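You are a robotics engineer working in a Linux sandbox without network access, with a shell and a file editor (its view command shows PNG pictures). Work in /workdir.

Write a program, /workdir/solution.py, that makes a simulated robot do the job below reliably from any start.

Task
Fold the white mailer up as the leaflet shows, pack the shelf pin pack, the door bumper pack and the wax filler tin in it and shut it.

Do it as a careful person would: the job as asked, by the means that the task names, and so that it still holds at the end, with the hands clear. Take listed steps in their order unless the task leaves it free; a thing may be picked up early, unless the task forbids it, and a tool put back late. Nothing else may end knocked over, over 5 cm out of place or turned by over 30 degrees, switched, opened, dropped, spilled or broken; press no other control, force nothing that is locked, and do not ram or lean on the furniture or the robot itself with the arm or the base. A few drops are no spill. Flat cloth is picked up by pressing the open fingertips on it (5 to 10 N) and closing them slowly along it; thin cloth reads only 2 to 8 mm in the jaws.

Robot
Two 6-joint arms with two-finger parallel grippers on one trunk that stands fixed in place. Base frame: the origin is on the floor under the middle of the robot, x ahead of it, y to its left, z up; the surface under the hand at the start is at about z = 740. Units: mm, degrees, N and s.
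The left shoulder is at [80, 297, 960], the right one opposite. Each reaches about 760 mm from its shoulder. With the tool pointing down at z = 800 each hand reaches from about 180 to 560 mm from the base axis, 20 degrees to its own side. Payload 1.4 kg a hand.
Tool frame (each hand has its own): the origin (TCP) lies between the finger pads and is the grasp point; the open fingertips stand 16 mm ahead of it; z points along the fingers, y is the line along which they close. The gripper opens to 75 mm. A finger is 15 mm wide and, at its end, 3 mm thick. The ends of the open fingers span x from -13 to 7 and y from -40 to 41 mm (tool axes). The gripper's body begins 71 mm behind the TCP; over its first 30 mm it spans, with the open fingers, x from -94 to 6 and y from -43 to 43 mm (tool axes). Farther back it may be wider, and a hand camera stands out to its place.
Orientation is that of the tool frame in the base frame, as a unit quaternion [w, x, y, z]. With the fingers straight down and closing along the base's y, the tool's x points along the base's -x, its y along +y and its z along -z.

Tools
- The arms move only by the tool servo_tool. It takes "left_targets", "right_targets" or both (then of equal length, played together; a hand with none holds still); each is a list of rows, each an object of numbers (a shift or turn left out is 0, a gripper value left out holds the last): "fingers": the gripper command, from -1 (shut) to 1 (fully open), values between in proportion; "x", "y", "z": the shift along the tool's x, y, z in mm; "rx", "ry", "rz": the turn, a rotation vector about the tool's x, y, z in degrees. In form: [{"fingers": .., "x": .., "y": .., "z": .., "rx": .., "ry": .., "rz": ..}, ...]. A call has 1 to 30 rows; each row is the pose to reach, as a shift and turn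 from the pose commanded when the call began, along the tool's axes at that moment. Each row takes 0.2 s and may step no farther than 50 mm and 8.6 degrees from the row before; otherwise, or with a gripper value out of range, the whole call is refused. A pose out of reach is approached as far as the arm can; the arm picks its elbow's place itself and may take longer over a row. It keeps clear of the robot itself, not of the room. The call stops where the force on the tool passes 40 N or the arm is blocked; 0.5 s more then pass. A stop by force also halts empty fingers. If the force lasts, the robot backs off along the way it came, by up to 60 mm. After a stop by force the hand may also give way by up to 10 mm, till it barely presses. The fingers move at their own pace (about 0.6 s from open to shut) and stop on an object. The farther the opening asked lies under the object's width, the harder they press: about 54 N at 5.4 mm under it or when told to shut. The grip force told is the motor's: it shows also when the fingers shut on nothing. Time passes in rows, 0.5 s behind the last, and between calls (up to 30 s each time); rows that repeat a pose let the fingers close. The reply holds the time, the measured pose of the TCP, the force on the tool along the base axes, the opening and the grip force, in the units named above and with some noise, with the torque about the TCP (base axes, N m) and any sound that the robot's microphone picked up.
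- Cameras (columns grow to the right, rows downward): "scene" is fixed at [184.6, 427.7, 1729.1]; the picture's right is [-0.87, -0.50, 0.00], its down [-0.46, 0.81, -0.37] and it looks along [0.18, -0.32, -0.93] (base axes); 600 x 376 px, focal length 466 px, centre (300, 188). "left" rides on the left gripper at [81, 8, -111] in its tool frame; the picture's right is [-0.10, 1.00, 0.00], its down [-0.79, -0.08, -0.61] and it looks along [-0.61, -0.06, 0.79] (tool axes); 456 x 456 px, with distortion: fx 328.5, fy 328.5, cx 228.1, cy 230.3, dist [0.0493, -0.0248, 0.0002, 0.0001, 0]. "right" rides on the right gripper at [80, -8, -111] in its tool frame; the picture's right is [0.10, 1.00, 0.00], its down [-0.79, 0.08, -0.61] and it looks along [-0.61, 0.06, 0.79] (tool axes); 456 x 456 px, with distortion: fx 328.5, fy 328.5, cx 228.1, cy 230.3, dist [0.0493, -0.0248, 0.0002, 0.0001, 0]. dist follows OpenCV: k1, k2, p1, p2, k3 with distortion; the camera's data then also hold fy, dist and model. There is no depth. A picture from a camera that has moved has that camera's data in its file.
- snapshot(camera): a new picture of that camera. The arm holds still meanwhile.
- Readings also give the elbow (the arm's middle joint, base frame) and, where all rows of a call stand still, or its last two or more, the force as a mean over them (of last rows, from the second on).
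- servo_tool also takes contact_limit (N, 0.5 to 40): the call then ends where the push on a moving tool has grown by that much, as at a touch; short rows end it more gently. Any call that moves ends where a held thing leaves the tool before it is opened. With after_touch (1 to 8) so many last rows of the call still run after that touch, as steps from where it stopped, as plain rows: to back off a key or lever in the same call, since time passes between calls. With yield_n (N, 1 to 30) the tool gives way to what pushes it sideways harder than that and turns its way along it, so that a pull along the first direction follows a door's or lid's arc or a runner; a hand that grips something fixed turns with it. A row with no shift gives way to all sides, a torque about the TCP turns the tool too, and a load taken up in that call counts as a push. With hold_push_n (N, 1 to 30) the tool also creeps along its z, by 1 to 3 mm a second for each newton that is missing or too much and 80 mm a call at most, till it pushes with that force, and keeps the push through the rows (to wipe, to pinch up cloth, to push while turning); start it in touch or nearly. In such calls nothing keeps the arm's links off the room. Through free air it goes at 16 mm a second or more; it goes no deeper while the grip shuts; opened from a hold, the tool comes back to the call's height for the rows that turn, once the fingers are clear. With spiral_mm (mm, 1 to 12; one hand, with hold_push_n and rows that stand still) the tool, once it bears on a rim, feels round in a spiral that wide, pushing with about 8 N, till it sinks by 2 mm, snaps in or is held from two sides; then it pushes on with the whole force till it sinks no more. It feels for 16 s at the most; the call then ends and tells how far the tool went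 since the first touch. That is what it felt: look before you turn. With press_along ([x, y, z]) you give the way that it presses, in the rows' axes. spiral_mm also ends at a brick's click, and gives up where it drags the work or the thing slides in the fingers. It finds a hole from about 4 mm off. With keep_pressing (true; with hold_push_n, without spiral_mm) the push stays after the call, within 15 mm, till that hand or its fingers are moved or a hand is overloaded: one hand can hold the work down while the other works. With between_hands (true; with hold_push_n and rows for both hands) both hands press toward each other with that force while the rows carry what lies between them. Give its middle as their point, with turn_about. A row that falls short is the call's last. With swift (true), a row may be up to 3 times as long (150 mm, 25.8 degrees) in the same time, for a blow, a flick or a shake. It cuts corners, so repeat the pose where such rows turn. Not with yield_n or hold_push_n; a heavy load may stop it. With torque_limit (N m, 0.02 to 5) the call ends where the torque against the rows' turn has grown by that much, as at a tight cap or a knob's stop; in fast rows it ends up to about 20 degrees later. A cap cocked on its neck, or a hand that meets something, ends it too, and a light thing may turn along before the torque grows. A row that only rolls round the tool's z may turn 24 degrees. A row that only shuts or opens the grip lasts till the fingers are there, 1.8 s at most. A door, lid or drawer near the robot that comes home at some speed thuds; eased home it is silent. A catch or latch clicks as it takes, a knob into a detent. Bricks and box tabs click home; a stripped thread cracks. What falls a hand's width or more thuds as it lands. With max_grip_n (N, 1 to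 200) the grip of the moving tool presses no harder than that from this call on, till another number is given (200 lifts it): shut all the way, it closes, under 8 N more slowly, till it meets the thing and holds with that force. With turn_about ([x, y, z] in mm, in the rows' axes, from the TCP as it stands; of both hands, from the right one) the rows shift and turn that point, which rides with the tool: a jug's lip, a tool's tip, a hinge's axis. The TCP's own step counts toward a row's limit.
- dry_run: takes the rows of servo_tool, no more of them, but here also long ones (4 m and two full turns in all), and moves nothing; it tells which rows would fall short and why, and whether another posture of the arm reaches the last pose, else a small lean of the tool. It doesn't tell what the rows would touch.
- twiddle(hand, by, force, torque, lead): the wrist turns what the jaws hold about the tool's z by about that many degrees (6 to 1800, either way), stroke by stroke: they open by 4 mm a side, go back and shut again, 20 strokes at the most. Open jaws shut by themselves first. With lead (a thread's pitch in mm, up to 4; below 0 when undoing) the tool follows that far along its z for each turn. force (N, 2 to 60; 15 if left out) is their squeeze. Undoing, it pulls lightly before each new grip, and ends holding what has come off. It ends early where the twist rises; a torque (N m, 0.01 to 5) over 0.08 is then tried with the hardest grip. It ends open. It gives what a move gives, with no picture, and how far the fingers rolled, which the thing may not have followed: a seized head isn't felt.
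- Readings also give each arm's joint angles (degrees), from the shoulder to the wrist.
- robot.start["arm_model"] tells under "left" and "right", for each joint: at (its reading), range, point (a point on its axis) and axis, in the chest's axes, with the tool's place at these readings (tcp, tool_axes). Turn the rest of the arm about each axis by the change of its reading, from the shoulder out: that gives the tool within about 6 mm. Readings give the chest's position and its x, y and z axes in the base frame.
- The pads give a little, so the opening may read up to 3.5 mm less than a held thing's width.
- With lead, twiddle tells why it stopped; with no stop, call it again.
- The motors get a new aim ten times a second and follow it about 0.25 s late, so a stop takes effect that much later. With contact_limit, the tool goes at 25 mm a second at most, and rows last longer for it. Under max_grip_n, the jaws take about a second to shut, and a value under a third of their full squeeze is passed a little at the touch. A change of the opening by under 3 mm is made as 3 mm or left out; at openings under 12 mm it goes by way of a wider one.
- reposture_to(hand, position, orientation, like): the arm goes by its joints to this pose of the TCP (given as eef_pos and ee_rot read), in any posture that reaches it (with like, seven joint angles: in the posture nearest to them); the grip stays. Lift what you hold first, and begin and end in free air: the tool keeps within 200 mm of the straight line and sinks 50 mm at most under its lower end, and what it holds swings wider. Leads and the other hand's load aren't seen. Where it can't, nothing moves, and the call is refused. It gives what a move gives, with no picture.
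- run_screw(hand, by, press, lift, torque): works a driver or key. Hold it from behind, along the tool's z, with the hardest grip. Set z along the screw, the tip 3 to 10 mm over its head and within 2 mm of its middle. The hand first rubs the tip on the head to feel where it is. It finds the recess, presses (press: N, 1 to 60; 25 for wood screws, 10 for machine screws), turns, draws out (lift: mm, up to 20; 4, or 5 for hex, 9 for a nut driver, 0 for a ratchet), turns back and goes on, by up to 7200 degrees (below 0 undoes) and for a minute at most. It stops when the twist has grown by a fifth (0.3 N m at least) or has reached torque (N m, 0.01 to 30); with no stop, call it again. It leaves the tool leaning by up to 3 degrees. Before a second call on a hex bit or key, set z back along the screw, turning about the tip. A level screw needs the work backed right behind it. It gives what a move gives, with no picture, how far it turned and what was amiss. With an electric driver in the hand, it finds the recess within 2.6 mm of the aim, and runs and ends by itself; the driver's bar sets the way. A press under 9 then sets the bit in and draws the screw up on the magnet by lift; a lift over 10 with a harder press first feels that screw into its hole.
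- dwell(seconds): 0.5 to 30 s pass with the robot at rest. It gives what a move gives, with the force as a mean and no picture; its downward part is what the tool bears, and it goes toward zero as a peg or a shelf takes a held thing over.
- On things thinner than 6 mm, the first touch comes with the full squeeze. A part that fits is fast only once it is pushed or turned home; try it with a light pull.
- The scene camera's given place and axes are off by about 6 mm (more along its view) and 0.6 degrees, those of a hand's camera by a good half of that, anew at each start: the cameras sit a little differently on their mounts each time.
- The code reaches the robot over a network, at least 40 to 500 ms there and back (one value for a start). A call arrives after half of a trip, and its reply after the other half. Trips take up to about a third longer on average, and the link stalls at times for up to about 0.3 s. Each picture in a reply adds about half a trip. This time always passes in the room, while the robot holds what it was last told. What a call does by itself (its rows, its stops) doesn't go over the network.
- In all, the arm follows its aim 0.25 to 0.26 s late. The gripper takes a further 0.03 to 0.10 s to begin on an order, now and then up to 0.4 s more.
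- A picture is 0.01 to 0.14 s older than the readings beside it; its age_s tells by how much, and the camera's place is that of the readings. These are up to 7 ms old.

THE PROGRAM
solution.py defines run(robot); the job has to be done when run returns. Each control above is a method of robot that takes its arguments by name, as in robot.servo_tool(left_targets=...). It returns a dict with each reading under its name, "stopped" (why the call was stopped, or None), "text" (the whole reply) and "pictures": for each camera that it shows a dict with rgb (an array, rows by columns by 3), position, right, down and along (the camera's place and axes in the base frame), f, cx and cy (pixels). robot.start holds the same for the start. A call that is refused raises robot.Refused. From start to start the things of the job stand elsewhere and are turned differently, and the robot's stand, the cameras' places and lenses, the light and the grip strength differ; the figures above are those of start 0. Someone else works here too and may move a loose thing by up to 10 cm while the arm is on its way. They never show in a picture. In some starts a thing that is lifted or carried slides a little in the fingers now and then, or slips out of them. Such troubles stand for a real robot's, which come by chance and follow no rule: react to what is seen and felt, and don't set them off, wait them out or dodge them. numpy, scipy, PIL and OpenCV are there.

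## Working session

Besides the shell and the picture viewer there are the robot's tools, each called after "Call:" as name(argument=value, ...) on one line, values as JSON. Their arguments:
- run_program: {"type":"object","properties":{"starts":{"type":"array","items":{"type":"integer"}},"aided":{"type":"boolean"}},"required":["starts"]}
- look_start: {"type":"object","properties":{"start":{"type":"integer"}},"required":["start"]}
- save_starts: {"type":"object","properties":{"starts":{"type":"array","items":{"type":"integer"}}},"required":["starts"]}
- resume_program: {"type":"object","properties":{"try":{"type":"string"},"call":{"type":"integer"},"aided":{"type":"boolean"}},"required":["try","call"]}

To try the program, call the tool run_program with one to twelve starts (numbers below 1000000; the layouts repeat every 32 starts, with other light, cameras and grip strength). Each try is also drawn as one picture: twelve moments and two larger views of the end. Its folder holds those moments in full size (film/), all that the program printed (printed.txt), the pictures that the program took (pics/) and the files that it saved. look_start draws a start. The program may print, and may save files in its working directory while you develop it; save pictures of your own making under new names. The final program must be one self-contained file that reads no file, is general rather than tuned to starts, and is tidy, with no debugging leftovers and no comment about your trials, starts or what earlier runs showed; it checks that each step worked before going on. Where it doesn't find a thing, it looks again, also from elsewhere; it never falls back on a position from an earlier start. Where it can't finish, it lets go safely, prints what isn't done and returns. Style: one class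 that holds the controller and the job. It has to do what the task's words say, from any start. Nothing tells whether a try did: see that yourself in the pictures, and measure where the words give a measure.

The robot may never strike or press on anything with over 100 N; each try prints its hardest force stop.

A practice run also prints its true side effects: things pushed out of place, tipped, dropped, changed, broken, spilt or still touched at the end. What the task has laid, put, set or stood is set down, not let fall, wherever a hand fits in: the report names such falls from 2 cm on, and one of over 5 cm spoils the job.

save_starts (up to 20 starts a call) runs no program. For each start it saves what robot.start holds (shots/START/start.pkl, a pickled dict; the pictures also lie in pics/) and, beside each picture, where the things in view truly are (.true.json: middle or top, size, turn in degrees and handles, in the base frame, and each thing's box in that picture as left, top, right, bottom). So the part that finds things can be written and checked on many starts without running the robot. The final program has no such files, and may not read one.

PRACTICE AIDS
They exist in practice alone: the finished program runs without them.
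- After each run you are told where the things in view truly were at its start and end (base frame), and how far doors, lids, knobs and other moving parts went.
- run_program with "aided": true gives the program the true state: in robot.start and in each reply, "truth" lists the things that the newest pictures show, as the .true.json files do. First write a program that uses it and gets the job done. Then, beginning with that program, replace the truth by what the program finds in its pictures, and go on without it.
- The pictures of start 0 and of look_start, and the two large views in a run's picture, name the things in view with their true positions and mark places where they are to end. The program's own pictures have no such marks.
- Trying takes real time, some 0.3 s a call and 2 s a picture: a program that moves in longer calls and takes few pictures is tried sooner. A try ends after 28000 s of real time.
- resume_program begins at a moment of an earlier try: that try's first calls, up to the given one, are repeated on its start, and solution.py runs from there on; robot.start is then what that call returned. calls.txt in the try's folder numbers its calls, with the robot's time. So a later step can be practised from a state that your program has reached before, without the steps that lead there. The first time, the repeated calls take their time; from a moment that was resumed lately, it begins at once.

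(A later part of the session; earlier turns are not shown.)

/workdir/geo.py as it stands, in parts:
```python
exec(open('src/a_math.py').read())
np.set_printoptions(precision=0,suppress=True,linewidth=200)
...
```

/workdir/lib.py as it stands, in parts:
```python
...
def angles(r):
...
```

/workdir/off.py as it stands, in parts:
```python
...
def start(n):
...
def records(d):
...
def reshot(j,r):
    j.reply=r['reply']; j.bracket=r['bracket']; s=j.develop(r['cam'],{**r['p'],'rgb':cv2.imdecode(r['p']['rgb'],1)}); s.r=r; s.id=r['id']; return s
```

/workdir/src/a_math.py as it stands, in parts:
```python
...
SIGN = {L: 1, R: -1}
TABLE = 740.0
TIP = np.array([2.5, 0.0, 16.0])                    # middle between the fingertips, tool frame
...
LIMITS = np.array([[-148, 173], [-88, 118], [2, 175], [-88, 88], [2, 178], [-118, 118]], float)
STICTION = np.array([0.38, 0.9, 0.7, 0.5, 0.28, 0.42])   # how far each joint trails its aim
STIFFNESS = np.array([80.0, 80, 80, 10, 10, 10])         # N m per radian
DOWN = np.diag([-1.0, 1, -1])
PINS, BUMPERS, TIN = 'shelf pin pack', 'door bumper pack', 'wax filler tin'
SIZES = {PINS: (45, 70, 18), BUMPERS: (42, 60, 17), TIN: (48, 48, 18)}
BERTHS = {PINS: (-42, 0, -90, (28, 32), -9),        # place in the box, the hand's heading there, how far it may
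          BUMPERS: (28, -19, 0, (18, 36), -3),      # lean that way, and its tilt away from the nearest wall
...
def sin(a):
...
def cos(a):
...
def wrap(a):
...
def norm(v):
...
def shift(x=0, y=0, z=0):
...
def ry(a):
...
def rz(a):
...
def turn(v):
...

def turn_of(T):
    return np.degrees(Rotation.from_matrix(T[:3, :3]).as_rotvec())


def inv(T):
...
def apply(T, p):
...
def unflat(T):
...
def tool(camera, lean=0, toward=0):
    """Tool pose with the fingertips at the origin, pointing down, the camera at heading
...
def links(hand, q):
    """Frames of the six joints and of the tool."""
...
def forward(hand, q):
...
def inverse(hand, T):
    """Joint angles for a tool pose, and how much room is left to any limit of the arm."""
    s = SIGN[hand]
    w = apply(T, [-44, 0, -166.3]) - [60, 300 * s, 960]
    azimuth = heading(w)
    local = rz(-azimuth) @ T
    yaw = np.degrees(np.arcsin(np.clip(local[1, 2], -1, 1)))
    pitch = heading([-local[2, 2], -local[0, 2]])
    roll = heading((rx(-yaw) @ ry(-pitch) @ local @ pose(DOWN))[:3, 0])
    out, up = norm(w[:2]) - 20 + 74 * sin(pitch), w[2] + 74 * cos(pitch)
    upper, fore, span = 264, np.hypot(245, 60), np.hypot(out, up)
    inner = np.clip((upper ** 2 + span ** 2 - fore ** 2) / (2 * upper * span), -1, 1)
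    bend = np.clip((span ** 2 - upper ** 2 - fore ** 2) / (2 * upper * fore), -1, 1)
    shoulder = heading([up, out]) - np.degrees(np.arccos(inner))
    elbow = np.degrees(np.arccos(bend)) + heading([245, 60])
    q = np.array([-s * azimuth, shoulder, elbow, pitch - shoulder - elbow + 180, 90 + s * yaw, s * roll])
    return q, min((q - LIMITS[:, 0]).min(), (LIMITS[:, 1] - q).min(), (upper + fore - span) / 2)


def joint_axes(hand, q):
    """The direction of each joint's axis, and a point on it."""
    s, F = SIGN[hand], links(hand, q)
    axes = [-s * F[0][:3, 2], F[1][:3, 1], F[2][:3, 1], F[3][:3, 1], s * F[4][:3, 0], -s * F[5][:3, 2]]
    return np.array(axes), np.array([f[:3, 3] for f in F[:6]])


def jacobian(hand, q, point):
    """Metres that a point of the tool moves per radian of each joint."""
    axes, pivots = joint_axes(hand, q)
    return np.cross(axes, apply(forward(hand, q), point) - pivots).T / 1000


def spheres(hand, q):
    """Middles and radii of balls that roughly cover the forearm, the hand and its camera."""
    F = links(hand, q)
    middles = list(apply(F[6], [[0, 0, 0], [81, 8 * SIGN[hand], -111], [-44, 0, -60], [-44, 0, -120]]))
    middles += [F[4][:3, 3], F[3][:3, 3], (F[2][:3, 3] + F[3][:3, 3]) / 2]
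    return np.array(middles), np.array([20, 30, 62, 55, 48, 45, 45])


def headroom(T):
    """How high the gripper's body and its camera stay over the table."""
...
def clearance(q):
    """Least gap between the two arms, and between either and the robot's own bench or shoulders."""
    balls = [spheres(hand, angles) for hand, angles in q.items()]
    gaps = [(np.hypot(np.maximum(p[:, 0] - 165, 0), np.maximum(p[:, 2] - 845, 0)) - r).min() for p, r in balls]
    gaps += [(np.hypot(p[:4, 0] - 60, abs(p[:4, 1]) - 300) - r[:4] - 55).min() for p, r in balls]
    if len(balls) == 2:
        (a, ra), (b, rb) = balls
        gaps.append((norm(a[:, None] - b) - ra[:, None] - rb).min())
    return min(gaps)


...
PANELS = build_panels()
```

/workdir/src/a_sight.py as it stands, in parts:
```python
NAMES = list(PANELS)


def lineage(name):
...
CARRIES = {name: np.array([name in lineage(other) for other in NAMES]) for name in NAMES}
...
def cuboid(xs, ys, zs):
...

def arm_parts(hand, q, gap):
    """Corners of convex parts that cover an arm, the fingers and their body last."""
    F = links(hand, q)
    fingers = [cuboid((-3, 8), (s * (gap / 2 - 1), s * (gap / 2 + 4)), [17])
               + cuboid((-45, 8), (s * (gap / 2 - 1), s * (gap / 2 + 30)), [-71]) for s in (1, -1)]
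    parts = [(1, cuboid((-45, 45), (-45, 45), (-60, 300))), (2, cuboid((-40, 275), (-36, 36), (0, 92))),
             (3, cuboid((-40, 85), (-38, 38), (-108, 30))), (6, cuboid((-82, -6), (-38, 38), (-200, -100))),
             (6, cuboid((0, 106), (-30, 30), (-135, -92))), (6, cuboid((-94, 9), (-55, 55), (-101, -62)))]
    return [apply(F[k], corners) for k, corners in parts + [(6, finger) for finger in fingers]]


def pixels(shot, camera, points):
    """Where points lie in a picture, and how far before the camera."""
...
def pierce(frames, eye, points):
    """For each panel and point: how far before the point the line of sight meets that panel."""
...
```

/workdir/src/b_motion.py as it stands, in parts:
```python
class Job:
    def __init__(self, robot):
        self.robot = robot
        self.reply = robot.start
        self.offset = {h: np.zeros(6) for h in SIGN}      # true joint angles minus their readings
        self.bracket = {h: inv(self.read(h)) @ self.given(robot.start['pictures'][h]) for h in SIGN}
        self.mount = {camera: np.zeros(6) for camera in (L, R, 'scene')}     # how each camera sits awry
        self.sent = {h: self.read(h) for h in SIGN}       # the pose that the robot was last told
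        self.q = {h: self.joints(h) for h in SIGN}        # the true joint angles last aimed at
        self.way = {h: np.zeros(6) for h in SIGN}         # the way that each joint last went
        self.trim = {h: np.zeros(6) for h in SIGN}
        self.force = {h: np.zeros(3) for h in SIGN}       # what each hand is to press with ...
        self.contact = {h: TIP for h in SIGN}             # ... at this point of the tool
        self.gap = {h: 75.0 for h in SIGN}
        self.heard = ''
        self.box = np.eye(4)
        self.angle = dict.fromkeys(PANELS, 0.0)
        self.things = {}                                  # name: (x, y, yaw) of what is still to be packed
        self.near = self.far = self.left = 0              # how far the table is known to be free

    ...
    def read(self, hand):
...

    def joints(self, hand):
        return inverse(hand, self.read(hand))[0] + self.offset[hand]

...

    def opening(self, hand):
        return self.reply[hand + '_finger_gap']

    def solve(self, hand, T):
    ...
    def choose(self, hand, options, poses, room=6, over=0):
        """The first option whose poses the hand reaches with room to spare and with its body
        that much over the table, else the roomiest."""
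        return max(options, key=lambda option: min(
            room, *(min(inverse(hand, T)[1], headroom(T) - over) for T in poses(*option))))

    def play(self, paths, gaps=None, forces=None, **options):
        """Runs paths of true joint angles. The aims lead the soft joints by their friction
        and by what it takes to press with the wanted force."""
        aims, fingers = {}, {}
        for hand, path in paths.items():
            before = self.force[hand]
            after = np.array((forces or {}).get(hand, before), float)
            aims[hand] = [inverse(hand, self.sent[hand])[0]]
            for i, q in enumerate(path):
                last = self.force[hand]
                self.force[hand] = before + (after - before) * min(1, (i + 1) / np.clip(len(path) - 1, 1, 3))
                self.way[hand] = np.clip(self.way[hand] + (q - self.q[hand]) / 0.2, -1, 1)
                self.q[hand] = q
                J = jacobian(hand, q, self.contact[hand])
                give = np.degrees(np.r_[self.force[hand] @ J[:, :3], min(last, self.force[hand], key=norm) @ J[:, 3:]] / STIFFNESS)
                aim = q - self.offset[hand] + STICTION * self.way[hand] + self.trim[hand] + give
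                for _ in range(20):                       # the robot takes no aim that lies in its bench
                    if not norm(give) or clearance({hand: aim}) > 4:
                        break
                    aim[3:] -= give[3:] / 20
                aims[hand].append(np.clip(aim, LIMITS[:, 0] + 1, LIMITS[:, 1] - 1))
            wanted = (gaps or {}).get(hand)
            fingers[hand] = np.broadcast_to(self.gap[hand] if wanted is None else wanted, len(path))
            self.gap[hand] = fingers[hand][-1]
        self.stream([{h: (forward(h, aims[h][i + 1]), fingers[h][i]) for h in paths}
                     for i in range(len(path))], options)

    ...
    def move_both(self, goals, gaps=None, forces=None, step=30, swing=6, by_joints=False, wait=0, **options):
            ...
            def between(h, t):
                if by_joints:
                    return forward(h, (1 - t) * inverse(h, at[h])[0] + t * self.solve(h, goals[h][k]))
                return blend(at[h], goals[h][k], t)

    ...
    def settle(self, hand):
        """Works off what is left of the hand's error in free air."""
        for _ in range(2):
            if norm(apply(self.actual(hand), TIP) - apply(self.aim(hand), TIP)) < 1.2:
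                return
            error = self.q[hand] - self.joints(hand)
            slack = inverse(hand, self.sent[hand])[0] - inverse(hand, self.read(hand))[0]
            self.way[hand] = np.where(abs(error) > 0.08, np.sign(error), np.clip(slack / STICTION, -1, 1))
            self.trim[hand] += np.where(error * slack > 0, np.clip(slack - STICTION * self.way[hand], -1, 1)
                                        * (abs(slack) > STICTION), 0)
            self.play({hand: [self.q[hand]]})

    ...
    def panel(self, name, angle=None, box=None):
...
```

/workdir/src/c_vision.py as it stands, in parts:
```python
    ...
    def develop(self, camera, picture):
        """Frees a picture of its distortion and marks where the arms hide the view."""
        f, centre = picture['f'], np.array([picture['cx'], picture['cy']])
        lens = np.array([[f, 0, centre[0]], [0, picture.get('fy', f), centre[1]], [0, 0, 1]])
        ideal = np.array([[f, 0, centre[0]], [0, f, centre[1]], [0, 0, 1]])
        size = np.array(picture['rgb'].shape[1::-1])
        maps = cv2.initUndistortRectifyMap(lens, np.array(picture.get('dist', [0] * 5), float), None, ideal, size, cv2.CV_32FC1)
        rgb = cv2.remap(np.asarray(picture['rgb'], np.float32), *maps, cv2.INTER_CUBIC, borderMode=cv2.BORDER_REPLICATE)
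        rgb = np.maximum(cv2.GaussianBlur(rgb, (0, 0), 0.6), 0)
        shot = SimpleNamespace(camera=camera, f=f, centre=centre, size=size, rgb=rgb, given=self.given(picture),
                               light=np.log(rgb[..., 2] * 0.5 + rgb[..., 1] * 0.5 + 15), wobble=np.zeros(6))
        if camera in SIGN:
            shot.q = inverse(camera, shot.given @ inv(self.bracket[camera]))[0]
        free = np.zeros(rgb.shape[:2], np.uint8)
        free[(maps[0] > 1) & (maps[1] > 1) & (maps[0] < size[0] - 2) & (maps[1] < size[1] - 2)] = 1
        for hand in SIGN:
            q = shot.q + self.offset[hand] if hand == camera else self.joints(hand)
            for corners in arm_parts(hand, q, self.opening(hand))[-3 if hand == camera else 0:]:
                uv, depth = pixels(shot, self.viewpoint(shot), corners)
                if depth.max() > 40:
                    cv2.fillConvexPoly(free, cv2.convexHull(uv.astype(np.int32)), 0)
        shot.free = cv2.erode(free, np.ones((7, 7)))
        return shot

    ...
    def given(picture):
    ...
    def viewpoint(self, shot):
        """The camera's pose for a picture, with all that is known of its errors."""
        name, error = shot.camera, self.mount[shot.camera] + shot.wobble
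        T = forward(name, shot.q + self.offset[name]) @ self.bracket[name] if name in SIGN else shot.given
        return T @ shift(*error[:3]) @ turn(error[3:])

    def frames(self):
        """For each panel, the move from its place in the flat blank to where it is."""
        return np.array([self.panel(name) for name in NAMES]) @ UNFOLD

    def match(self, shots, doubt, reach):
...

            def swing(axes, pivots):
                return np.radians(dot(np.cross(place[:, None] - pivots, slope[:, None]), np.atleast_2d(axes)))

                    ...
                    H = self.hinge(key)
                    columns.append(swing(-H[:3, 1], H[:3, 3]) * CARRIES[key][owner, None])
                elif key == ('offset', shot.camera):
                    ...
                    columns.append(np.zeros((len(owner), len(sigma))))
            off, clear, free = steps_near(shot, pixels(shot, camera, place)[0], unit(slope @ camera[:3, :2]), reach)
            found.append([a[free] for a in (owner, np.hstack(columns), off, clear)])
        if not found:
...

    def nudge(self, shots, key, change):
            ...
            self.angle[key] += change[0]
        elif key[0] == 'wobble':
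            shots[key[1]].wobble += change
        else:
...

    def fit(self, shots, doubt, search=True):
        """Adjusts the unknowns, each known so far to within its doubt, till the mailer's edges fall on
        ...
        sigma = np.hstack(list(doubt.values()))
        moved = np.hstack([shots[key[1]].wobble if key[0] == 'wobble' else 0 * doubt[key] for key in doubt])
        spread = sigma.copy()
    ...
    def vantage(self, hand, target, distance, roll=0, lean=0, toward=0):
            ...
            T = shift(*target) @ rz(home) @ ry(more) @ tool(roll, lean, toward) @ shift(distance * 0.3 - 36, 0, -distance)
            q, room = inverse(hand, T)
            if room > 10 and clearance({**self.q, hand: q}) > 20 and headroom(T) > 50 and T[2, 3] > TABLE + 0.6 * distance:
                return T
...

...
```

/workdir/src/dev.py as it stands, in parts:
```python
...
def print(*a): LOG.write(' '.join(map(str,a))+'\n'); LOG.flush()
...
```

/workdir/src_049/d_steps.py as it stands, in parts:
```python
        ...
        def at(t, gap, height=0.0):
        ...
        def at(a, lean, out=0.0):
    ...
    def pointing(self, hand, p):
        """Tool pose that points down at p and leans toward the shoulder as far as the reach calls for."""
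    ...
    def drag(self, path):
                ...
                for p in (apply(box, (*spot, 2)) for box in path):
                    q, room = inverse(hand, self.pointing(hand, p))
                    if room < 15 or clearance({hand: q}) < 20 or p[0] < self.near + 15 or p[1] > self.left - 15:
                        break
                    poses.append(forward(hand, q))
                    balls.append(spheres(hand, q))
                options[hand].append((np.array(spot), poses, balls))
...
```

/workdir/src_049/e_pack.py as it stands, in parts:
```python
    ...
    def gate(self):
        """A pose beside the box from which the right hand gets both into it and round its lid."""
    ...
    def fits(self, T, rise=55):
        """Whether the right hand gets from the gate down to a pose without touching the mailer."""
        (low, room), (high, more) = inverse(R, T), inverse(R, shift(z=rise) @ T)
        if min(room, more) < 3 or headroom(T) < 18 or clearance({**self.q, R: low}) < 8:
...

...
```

View /workdir/v/a.png

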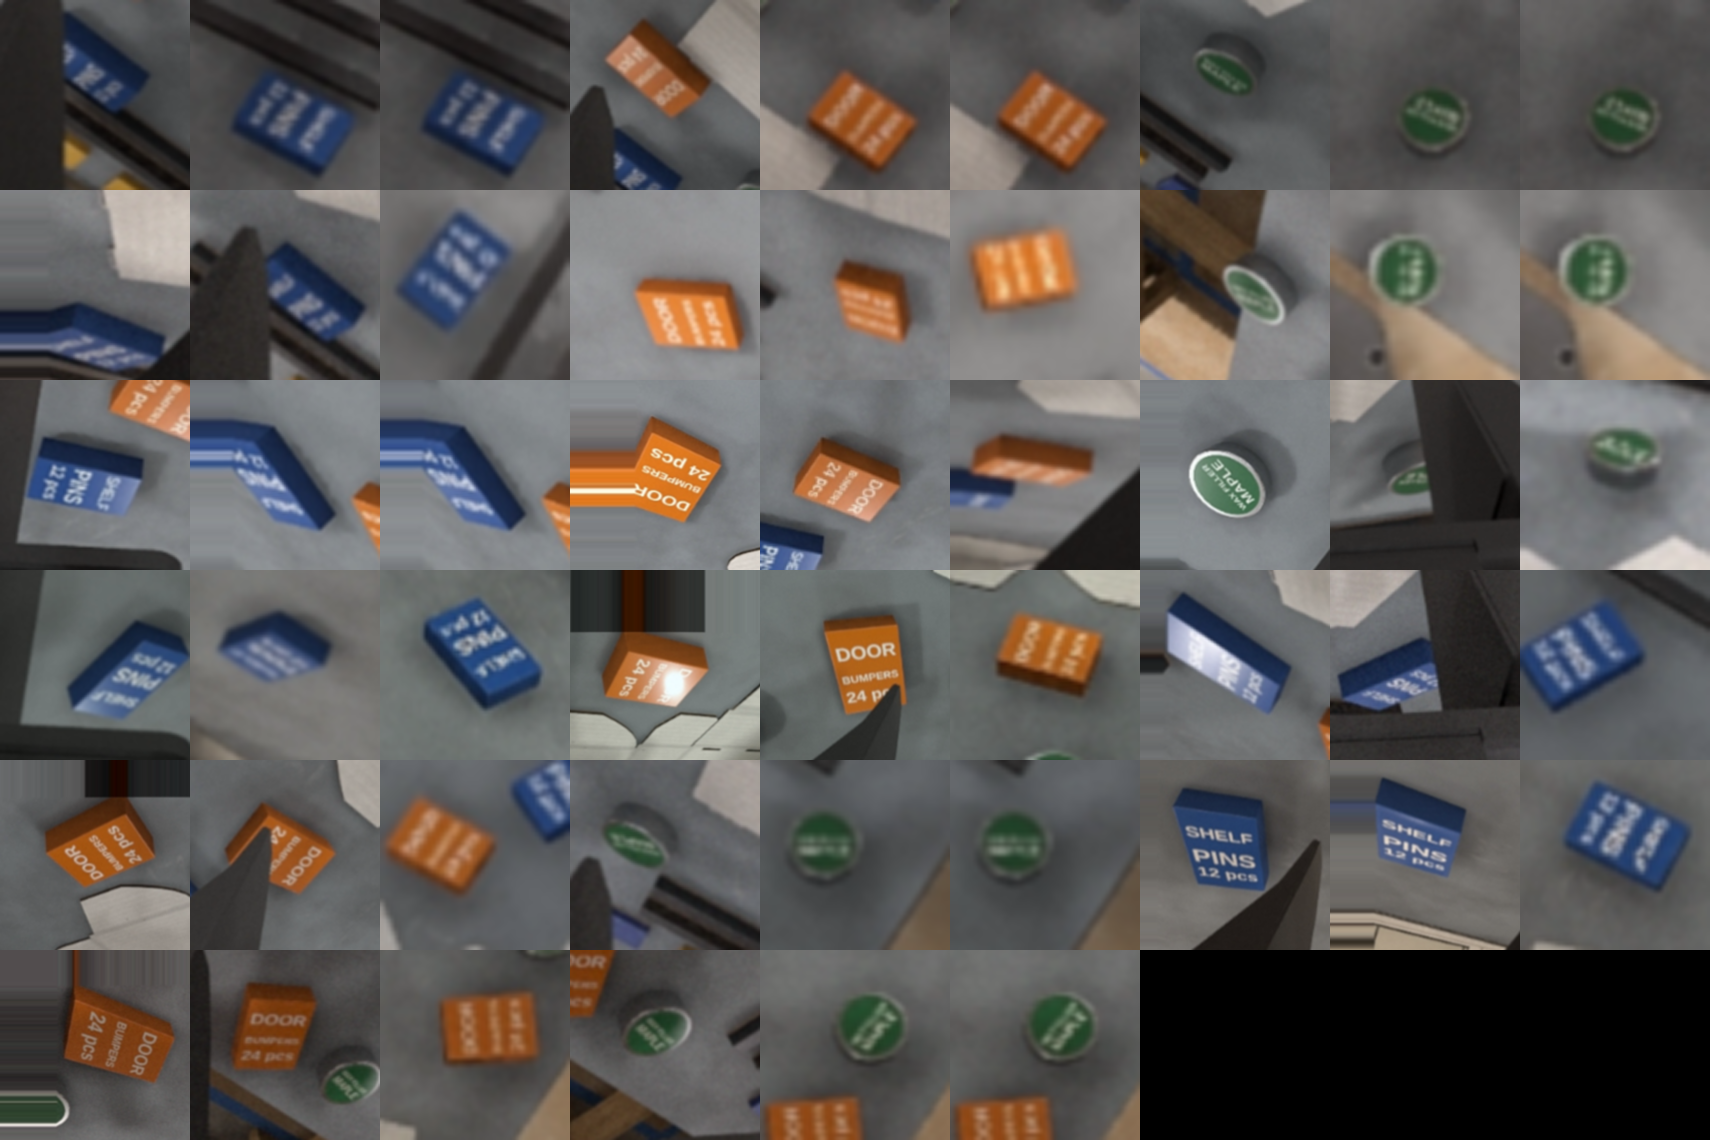

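```bash
cd /workdir && cp -r src src_050 && python3 - <<'E'
s=open('src/a_math.py').read()
s=s.replace("""STICTION = np.array([0.38, 0.9, 0.7, 0.5, 0.28, 0.42])   # how far each joint trails its aim
""","""BACKLASH = np.array([0.14, 0.05, 0, 0.05, 0.08, 0.05])   # how far each joint trails its motor ...
STICTION = np.array([0.38, 0.9, 0.7, 0.5, 0.28, 0.42]) + BACKLASH      # ... and its aim
GEARING = np.array([0.993] * 5 + [1])                    # degrees that a joint turns for each that is read
HOME = np.array([20, 40, 70, 60, 90, 0.0])               # a posture in the middle of the work
""")
s=s.replace('''def turn_of(T):''','''def awry(error):
    """The pose for a shift and a turn, given as six numbers."""
    return shift(*error[:3]) @ turn(error[3:6])


def turn_of(T):''')
s=s.replace('''"""Joint angles for a tool pose, and how much room is left to any limit of the arm."""''','''"""Joint angles for a tool pose, and how much room is left till the arm is stretched out."""''')
s=s.replace("return q, min((q - LIMITS[:, 0]).min(), (LIMITS[:, 1] - q).min(), (upper + fore - span) / 2)","return q, (upper + fore - span) / 2")
a=s.index("def joint_axes"); b=s.index("def spheres")
s=s[:a]+'''def jacobian(hand, q, point):
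    """Metres that a point of the tool moves per radian of each joint."""
    s, F = SIGN[hand], links(hand, q)
    axes = [-s * F[0][:3, 2], F[1][:3, 1], F[2][:3, 1], F[3][:3, 1], s * F[4][:3, 0], -s * F[5][:3, 2]]
    return np.cross(axes, apply(F[6], point) - [f[:3, 3] for f in F[:6]]).T / 1000


'''+s[b:]
s=s.replace("""BERTHS = {""","""HUES = {PINS: (-0.7, 0.7), BUMPERS: (0.75, -1.2), TIN: (-0.6, -0.5)}     # log of red and of blue over green
BERTHS = {""")
open('src/a_math.py','w').write(s)

s=open('src/a_sight.py').read()
s=s.replace('''def arm_parts(hand, q, gap):
    """Corners of convex parts that cover an arm, the fingers and their body last."""
    F = links(hand, q)
''','''def arm_parts(F, gap):
    """Corners of convex parts that cover the arm with link frames F, the fingers and their body last."""
''')
open('src/a_sight.py','w').write(s)

s=open('src/b_motion.py').read()
a=s.index("        self.offset = "); b=s.index("        self.way = ")
s=s[:a]+'''        self.bracket = {h: inv(self.read(h)) @ self.given(robot.start['pictures'][h]) for h in SIGN}
        self.error = {'scene': np.zeros(6), L: np.zeros(18), R: np.zeros(18)}   # of camera, joints and shoulder
        self.stand = {h: self.footing(h) for h in SIGN}
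        self.sent = {h: self.read(h) for h in SIGN}       # the pose that the robot was last told
        self.q = {h: self.joints(h) for h in SIGN}        # the joint angles last aimed at
'''+s[b:]
a=s.index("    def joints(self"); b=s.index("    def opening")
s=s[:a]+'''    def joints(self, hand, read=None):
        """The joint angles behind the play in the gears, for a pose as the motors tell it."""
        q = inverse(hand, self.read(hand) if read is None else read)[0]
        return q - BACKLASH * np.clip(2 * (inverse(hand, self.sent[hand])[0] - q) / STICTION, -1, 1)

    def footing(self, hand):
        """Where the arm truly stands. Its errors are counted about the tool's home, as they cancel there."""
        told, bent = (forward(hand, HOME + offset)[:3, 3] for offset in (0, self.error[hand][6:12]))
        return shift(*told) @ awry(self.error[hand][12:]) @ ry(-0.65) @ shift(*-bent)

    def limbs(self, hand, q):
        """True frames of the joints and of the tool."""
        return self.stand[hand] @ links(hand, HOME + GEARING * (q - HOME) + self.error[hand][6:12])

    def place(self, hand, q):
        return self.limbs(hand, q)[-1]

    def reach(self, hand, T):
        """Joint angles that truly give a tool pose, and how much room is left to any limit of the arm."""
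        q, room = inverse(hand, inv(self.stand[hand]) @ T)
        q = HOME + (q - HOME - self.error[hand][6:12]) / GEARING
        return q, min(room, (q - LIMITS[:, 0]).min(), (LIMITS[:, 1] - q).min())

    def actual(self, hand):
        return self.place(hand, self.joints(hand))

    def aim(self, hand):
        return self.place(hand, self.q[hand])

'''+s[b:]
s=s.replace("        q, room = inverse(hand, T)\n        if room < 1","        q, room = self.reach(hand, T)\n        if room < 1")
s=s.replace("min(inverse(hand, T)[1], headroom(T) - over)","min(self.reach(hand, T)[1], headroom(T) - over)")
s=s.replace("Runs paths of true joint angles.","Runs paths of joint angles.")
s=s.replace("aim = q - self.offset[hand] + STICTION","aim = q + STICTION")
s=s.replace("return forward(h, (1 - t) * inverse(h, at[h])[0] + t * self.solve(h, goals[h][k]))","return self.place(h, (1 - t) * self.reach(h, at[h])[0] + t * self.solve(h, goals[h][k]))")
s=s.replace("slack = inverse(hand, self.sent[hand])[0] - inverse(hand, self.read(hand))[0]","slack = inverse(hand, self.sent[hand])[0] - self.joints(hand)")
open('src/b_motion.py','w').write(s)

s=open('src/d_steps.py').read()
s=s.replace("q, room = inverse(hand, self.pointing(hand, p))","q, room = self.reach(hand, self.pointing(hand, p))").replace("poses.append(forward(hand, q))","poses.append(self.place(hand, q))")
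open('src/d_steps.py','w').write(s)
s=open('src/e_pack.py').read()
s=s.replace("inverse(R, ","self.reach(R, ")
s=s.replace("""        balls = [spheres(R, q) for q in [low, *np.linspace(high, self.reach(R, self.gate())[0], 8)]]""","""        balls = [spheres(R, self.limbs(R, q)) for q in [low, *np.linspace(high, self.reach(R, self.gate())[0], 8)]]""")
open('src/e_pack.py','w').write(s)
s=open('src/a_math.py').read()
s=s.replace('''def spheres(hand, q):
    """Middles and radii of balls that roughly cover the forearm, the hand and its camera."""
    F = links(hand, q)
''','''def spheres(hand, F):
    """Middles and radii of balls that roughly cover the hand, its camera and the forearm with link frames F."""
''').replace("balls = [spheres(hand, angles) for","balls = [spheres(hand, links(hand, angles)) for")
open('src/a_math.py','w').write(s)
s=open('src/d_steps.py').read()
s=s.replace("balls.append(spheres(hand, q))","balls.append(spheres(hand, links(hand, q)))")
open('src/d_steps.py','w').write(s)

s=open('src/c_vision.py').read()
s=s.replace("shot.q = inverse(camera, shot.given @ inv(self.bracket[camera]))[0]","shot.q = self.joints(camera, shot.given @ inv(self.bracket[camera]))")
s=s.replace("""            q = shot.q + self.offset[hand] if hand == camera else self.joints(hand)
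            for corners in arm_parts(hand, q, self.opening(hand))[-3 if hand == camera else 0:]:""","""            parts = arm_parts(self.limbs(hand, shot.q if hand == camera else self.joints(hand)), self.opening(hand))
            for corners in parts[-3:] if hand == camera else parts:""")
a=s.index("        name, error = shot.camera"); b=s.index("    def frames")
s=s[:a]+'''        name = shot.camera
        T = self.place(name, shot.q) @ self.bracket[name] if name in SIGN else shot.given
        return T @ awry(self.error[name]) @ awry(shot.wobble)

'''+s[b:]
a=s.index("            def swing(axes"); b=s.index("            off, clear, free = steps_near")
s=s[:a]+'''            wrench, blocks = np.c_[slope, np.radians(np.cross(place, slope))], []
            for key, sigma in doubt.items():
                twists = np.zeros((len(sigma), 6))
                if key in ('box', shot.camera, i) or key in PANELS:
                    for k, change in enumerate(np.eye(len(sigma)) * 1e-3):
                        before = self.panel(key if key in PANELS else 'floor')
                        self.nudge(shots, key, change)
                        D = camera @ inv(self.viewpoint(shot)) @ self.panel(key if key in PANELS else 'floor') @ inv(before)
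                        self.nudge(shots, key, -change)
                        twists[k] = np.r_[D[:3, 3], turn_of(D)] * 1e3
                blocks.append(wrench @ twists.T * (CARRIES[key][owner, None] if key in PANELS else 1))
'''+s[b:]
s=s.replace("np.hstack(columns)","np.hstack(blocks)")
a=s.index("        elif key[0] == 'wobble':"); b=s.index("    def fit(")
s=s[:a]+'''        elif key in self.error:
            self.error[key] += change
            self.stand.update({key: self.footing(key)} if key in SIGN else {})
        else:
            shots[key].wobble += change

'''+s[b:]
s=s.replace("shots[key[1]].wobble if key[0] == 'wobble' else 0 * doubt[key]","shots[key].wobble if isinstance(key, int) else self.error.get(key, 0 * doubt[key])")
s=s.replace("q, room = inverse(hand, T)","q, room = self.reach(hand, T)")
s+='''    def register(self, shot):
        """Shifts a picture's viewpoint till it agrees with the blank; tells whether it shows enough of it."""
        box, camera = self.box, self.viewpoint(shot)
        self.fit([shot], {'box': (12, 12, 4), 0: (3, 3, 6, 1.5, 1.5, 1.5)})
        found = self.fit([shot], {'box': (3, 3, 1), 0: (6, 6, 9, 3, 3, 3)}, search=False)
        D = inv(camera) @ box @ inv(self.box) @ self.viewpoint(shot)
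        self.box, shot.wobble = box, np.r_[D[:3, 3], turn_of(D)]
        return found.met.sum() > max(40, 0.75 * len(found.met))

    def adjust(self, shots):
        """Finds the errors of the arms and cameras from pictures of the flat blank, leaving out
        pictures that don't agree with the rest; tells whether enough of them do."""
        shots = [shot for shot in shots if self.register(shot)]
        arm = (2.5, 2.5, 2.5, 0.35, 0.35, 0.35, 0.7, 0.6, 0.6, 2.5, 2, 3, 4, 4, 4, 0.3, 0.3, 0.01)
        while min(sum(shot.camera == hand for shot in shots) for hand in SIGN) >= 4:
            self.fit(shots, {'box': (30, 30, 5), 'scene': (5, 5, 9, 0.5, 0.5, 0.5), L: arm, R: arm,
                             **dict.fromkeys(range(len(shots)), WOBBLE)}, search=False)
            odd = [norm(shot.wobble / WOBBLE) for shot in shots]
            if max(odd) < 6:
                return True
            del shots[np.argmax(odd)]
        return False

    def tint(self, name, shot, middle, cells, size):
        """How much the picture, laid flat at the height of a thing's top, has that thing's colour, and
        where nothing hides it."""
        steps = (np.arange(2 * cells + 1) - cells) * size
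        points = np.dstack([*np.meshgrid(middle[0] + steps, middle[1] + steps), np.full((len(steps),) * 2, TABLE + SIZES[name][2])])
        camera = self.viewpoint(shot)
        uv, depth = pixels(shot, camera, points)
        free = cv2.remap(shot.free, uv.astype(np.float32), None, cv2.INTER_NEAREST) * (depth > 30) > 0
        free &= pierce(self.frames(), camera[:3, 3], points.reshape(-1, 3)).max(0).reshape(free.shape) < 0
        level = np.log(cv2.remap(shot.rgb, uv.astype(np.float32), None, cv2.INTER_LINEAR) + 8)
        hue, wanted = level[..., ::2] - level[..., 1:2], np.array(HUES[name])
        hue -= np.median(hue[free], 0) if free.any() else 0
        along, aside = hue @ wanted / (wanted @ wanted), abs(hue @ (wanted[::-1] * (1, -1))) / (wanted @ wanted)
        return (np.clip((along - aside) / 0.55, 0, 1) * free).astype(np.float32), free.astype(np.float32)

    def spot(self, name, shot, middle, span):
        """Looks for a thing within a span of a place. Tells its (x, y, yaw), or None."""
        width, length, height = SIZES[name]
        eye, best = self.viewpoint(shot)[:3, 3], (0.3, None)
        blobs = cv2.GaussianBlur(self.tint(name, shot, middle, span // 4, 4.0)[0], (0, 0), 3.5)
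        peaks = np.argwhere((blobs == cv2.dilate(blobs, np.ones((11, 11)))) & (blobs > 0.15))
        for peak in sorted(peaks, key=lambda peak: -blobs[tuple(peak)])[:5]:
            near = middle + (peak[::-1] - span // 4) * 4.0
            tint, free = self.tint(name, shot, near, 75, 1.0)
            foot = (eye[:2] - near) * height / (eye[2] - TABLE)
            for yaw in [0] if name == TIN else range(0, 180, 2):
                if name == TIN:
                    outline = 21 * np.c_[cos(np.arange(0, 360, 15)), sin(np.arange(0, 360, 15))]
                else:
                    top = apply(rz(yaw), cuboid((-width / 2, width / 2), (-length / 2, length / 2), [0]))[:, :2]
                    outline = np.r_[top, top * (1 - height / (eye[2] - TABLE)) + foot]
                inside = np.zeros((131, 131), np.float32)
                cv2.fillConvexPoly(inside, cv2.convexHull(((outline + 65) * 16).astype(np.int32)), 1, shift=4)
                stencil = (3 * inside - 2 * cv2.dilate(inside, np.ones((7, 7)))) / inside.sum()
                score = cv2.filter2D((tint - 0.25) * free, -1, stencil, borderType=cv2.BORDER_CONSTANT)[50:101, 50:101]
                row, column = np.unravel_index(score.argmax(), score.shape)
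                best = max(best, (score.max(), (near[0] + column - 25, near[1] + row - 25, yaw)), key=lambda choice: choice[0])
        self.score = best[0]
        return best[1]

'''
open('src/c_vision.py','w').write(s)
s=open('src/a_sight.py').read()
s=s.replace("NAMES = list(PANELS)\n","NAMES = list(PANELS)\nWOBBLE = np.array([0.7, 0.7, 0.7, 0.12, 0.12, 0.12])       # how far a camera may be off in any one picture\n")
open('src/a_sight.py','w').write(s)
s=open('off.py').read()
s=s.replace("j.reply=r['reply'];","j.reply=r['reply']; j.sent=r['sent'];")
open('off.py','w').write(s)
E
cat > t18.py <<'E'
from off import *
def calib(n):
    j,st,th=start(n); rec=records(f'050_start{n}'); shots=[reshot(j,r) for r in rec]
    j.box=rec[1]['box']; j.fit([shots[1]],{'box':(4,4,2),0:(2,2,4,.1,.1,.1)}); shots[1].wobble*=0
    hs={h:[s for s in shots if s.camera==h] for h in SIGN}
    tr=[s for h in SIGN for s in hs[h][:-2]]+[shots[1]]
    t0=time.time(); ok=j.adjust(tr); print(ok,f'{time.time()-t0:.1f}s',np.array([norm(s.wobble/WOBBLE) for s in tr]))
    return j,th,hs,rec
def tiperr(j,s):
    s.wobble=np.zeros(6); C=j.viewpoint(s); T=j.place(s.camera,s.q); B=j.box
    j.fit([s],{'box':(2,2,.6),0:(1,1,2,.5,.5,.5)}); j.fit([s],{'box':(1,1,.3),0:(4,4,4,1,1,1)},False)
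    D=B@inv(j.box)@j.viewpoint(s)@inv(C); j.box=B; p=apply(T,TIP); return apply(D,p)-p,turn_of(D)
if __name__=='__main__':
  for n in (18,0,7,8,20,29):
    j,th,hs,rec=calib(n); m=th['white mailer']
    print('==',n,unflat(j.box)-[*m['centre'][:2],m['yaw']],'scene',j.error['scene'])
    for h in SIGN:
        print(' ',h[0],*j.error[h].reshape(3,6),'held out',*[tiperr(j,s)[0] for s in hs[h][-2:]])
    s=reshot(j,rec[-1]); t0=time.time()
    for name in SIZES:
        p=j.spot(name,s,np.array([480,-60]),320); t=rec[-1]['truth'].get(name)
        print('   ',name[:4],f'{j.score:.2f}',p and np.r_[np.array(p[:2])-t['centre'][:2],wrap(2*(p[2]-t['yaw']))/2*(name!=TIN)],end='')
    print(f' {time.time()-t0:.1f}s')
E
python3 t18.py
```

```text
True 1.4s [1.1 2.  1.8 1.8 0.8 1.4 1.4 1.1 0.9 0.8 2.4 1.4 1.  1.1 0.4]
== 18 [ 3.1  0.9 -0.5] scene [ 4.3 -1.3 23.9 -0.2  0.6  0.3]
  l [ 0.8  0.9  1.8 -0.  -0.1 -0.2] [-0.2  0.2  0.1 -0.5 -1.2  5. ] [-0.3 -0.2 -3.5  0.2  0.1  0. ] held out [-0.4 -0.5  0.1] [0.6 3.3 0.1]
  r [-1.   2.5 -1.7  0.  -0.1 -0. ] [-0.2  0.5  0.4 -1.  -0.9 -2.5] [ 1.5  4.  -0.6 -0.2  0.  -0. ] held out [ 0.1  0.3 -0.3] [ 1.1 -0.8 -0.8]
    shel 0.40 [ 2.  3. -2.]    door 0.50 [2. 2. 1.]    wax  0.53 [ 4.  4. -0.] 1.6s
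True 1.3s [  2.3   1.4   2.1   1.1   2.    1.2   1.5   1.    0.9   1.5 111.6   1.4   0.7   0.7   0.4]
== 0 [ 2.7  3.5 -0.1] scene [ 0.8 -2.5 11.2  0.7 -0.5 -0.2]
  l [ 2.1  6.1 -4.3 -0.3  0.  -0.1] [-0.4 -0.2  0.5 -0.7 -1.7 -0.6] [ 1.2  2.7 -1.5  0.1 -0.1  0. ] held out [-0.5 -1.6  0.7] [-0.5  2.4  0.9]
  r [-1.  -0.6 -1.8  0.2 -0.1  0. ] [-0.9  0.9 -0.1  3.7 -3.8  1.4] [-2.1 -0.3 -6.  -0.5 -0.  -0. ] held out [-0.1 -0.7 -0.6] [ 0.7 -0.6 -0.9]
    shel 0.35 [2. 6. 0.]    door 0.52 [ 3.  6. -2.]    wax  0.54 [ 2.  6. -0.] 1.4s
True 1.3s [0.7 1.6 1.4 2.  1.7 2.5 1.  0.8 0.4 1.1 1.2 1.1 0.7 0.7 0.4]
== 7 [-2.2 -2.4 -0.5] scene [ 3.7 -1.2  2.1 -0.6  0.5  0.4]
  l [-1.   3.1  1.3  0.2  0.3  0.3] [-0.2  0.1  0.   4.7 -0.7 -1.9] [-1.2  5.6 -5.2 -0.3  0.2  0. ] held out [-0.9  0.6  0.5] [-3.5  0.5 -1.1]
  r [ 0.4 -4.3 -1.5 -0.4  0.2  0.1] [ 0.6  0.4 -0.1  3.5  2.2 -0.9] [-0.8 -3.8 -3.2  0.1  0.2  0. ] held out [-0.8 -1.6 -1.2] [-0.1 -1.3 -0.4]
    shel 0.32 [-2.  2. -3.]    door 0.55 [-2.  0. -2.]    wax  0.58 [ 0.  1. -0.] 1.4s
True 1.3s [ 1.3  1.3  0.5 53.   1.6  0.6  0.7  0.9  1.   0.6  1.8  0.7  0.8  1.1  0.2]
== 8 [-0.5 -2.5 -0.6] scene [-3.4  3.6 15.9 -0.3 -0.2 -0.1]
  l [ 0.9  1.5  4.4 -0.2  0.1  0. ] [-0.1  0.3 -0.1 -3.2 -1.8 -1.3] [-1.  -5.3 -0.2  0.1 -0.1  0. ] held out [-1.3  0.4 -0.1] [-0.6  1.6 -1.2]
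  r [-1.3 -1.   3.6 -0.4 -0.3 -0.1] [-0.1  0.6  0.2 -2.2  0.1 -0.8] [ 0.1  2.5 -1.9 -0.  -0.  -0. ] held out [ 0.1 -0.5 -0.6] [ 0.1 -0.7 -1.3]
    shel 0.42 [-1. -2.  1.]    door 0.59 [ 0. -1. -1.]    wax  0.62 [ 0.  0. -0.] 1.7s
True 1.3s [2.3 1.7 1.7 1.8 1.6 1.8 1.  1.  0.6 1.1 1.1 1.2 0.9 0.3]
== 20 [ 1.7  0.9 -0.5] scene [-0.   0.4 16.3 -0.4 -0.2  0.2]
  l [0.6 3.1 1.  0.1 0.3 0.2] [ 0.1 -0.   0.4 -1.3  0.3  0.3] [-1.2 -0.9 -1.6  0.1 -0.1 -0. ] held out [-0.  -1.7  1.3] [-0.6  2.5  0.7]
  r [ 0.2 -3.  -4.8 -0.1 -0.  -0. ] [ 0.   0.5 -0.1 -0.6 -0.2 -1. ] [ 0.   3.  -2.   0.   0.2  0. ] held out [ 0.9  0.1 -0. ] [ 0.  -0.3 -0.6]
    shel 0.30 None    door 0.30 None    wax  0.34 [0. 3. 0.] 0.1s
True 1.4s [1.  1.3 1.7 1.9 0.7 1.6 1.2 1.1 0.9 0.7 1.2 1.9 1.4 0.8 0.3]
== 29 [ 0.3 -1.9  0.2] scene [ 0.5  0.4 11.  -0.4 -0.1  0.3]
  l [-0.3  5.5  7.5 -0.3  0.2  0.2] [-0.4  0.3 -0.4  0.8 -0.9  1.8] [-1.2  0.5 -2.7 -0.2  0.1  0. ] held out [-0.1 -0.1  0.5] [-0.8  1.4 -0.8]
  r [-0.6  0.9  1.5 -0.4  0.1  0.2] [-0.3  0.7  0.1  1.5 -1.8  3. ] [ 0.5 -1.7 -4.3 -0.2 -0.  -0. ] held out [ 0.4 -0.6 -0.1] [-0.4 -0.6 -0.3]
    shel 0.52 [1. 2. 1.]    door 0.62 [1. 1. 1.]    wax  0.65 [ 3.  2. -0.] 0.6s
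```

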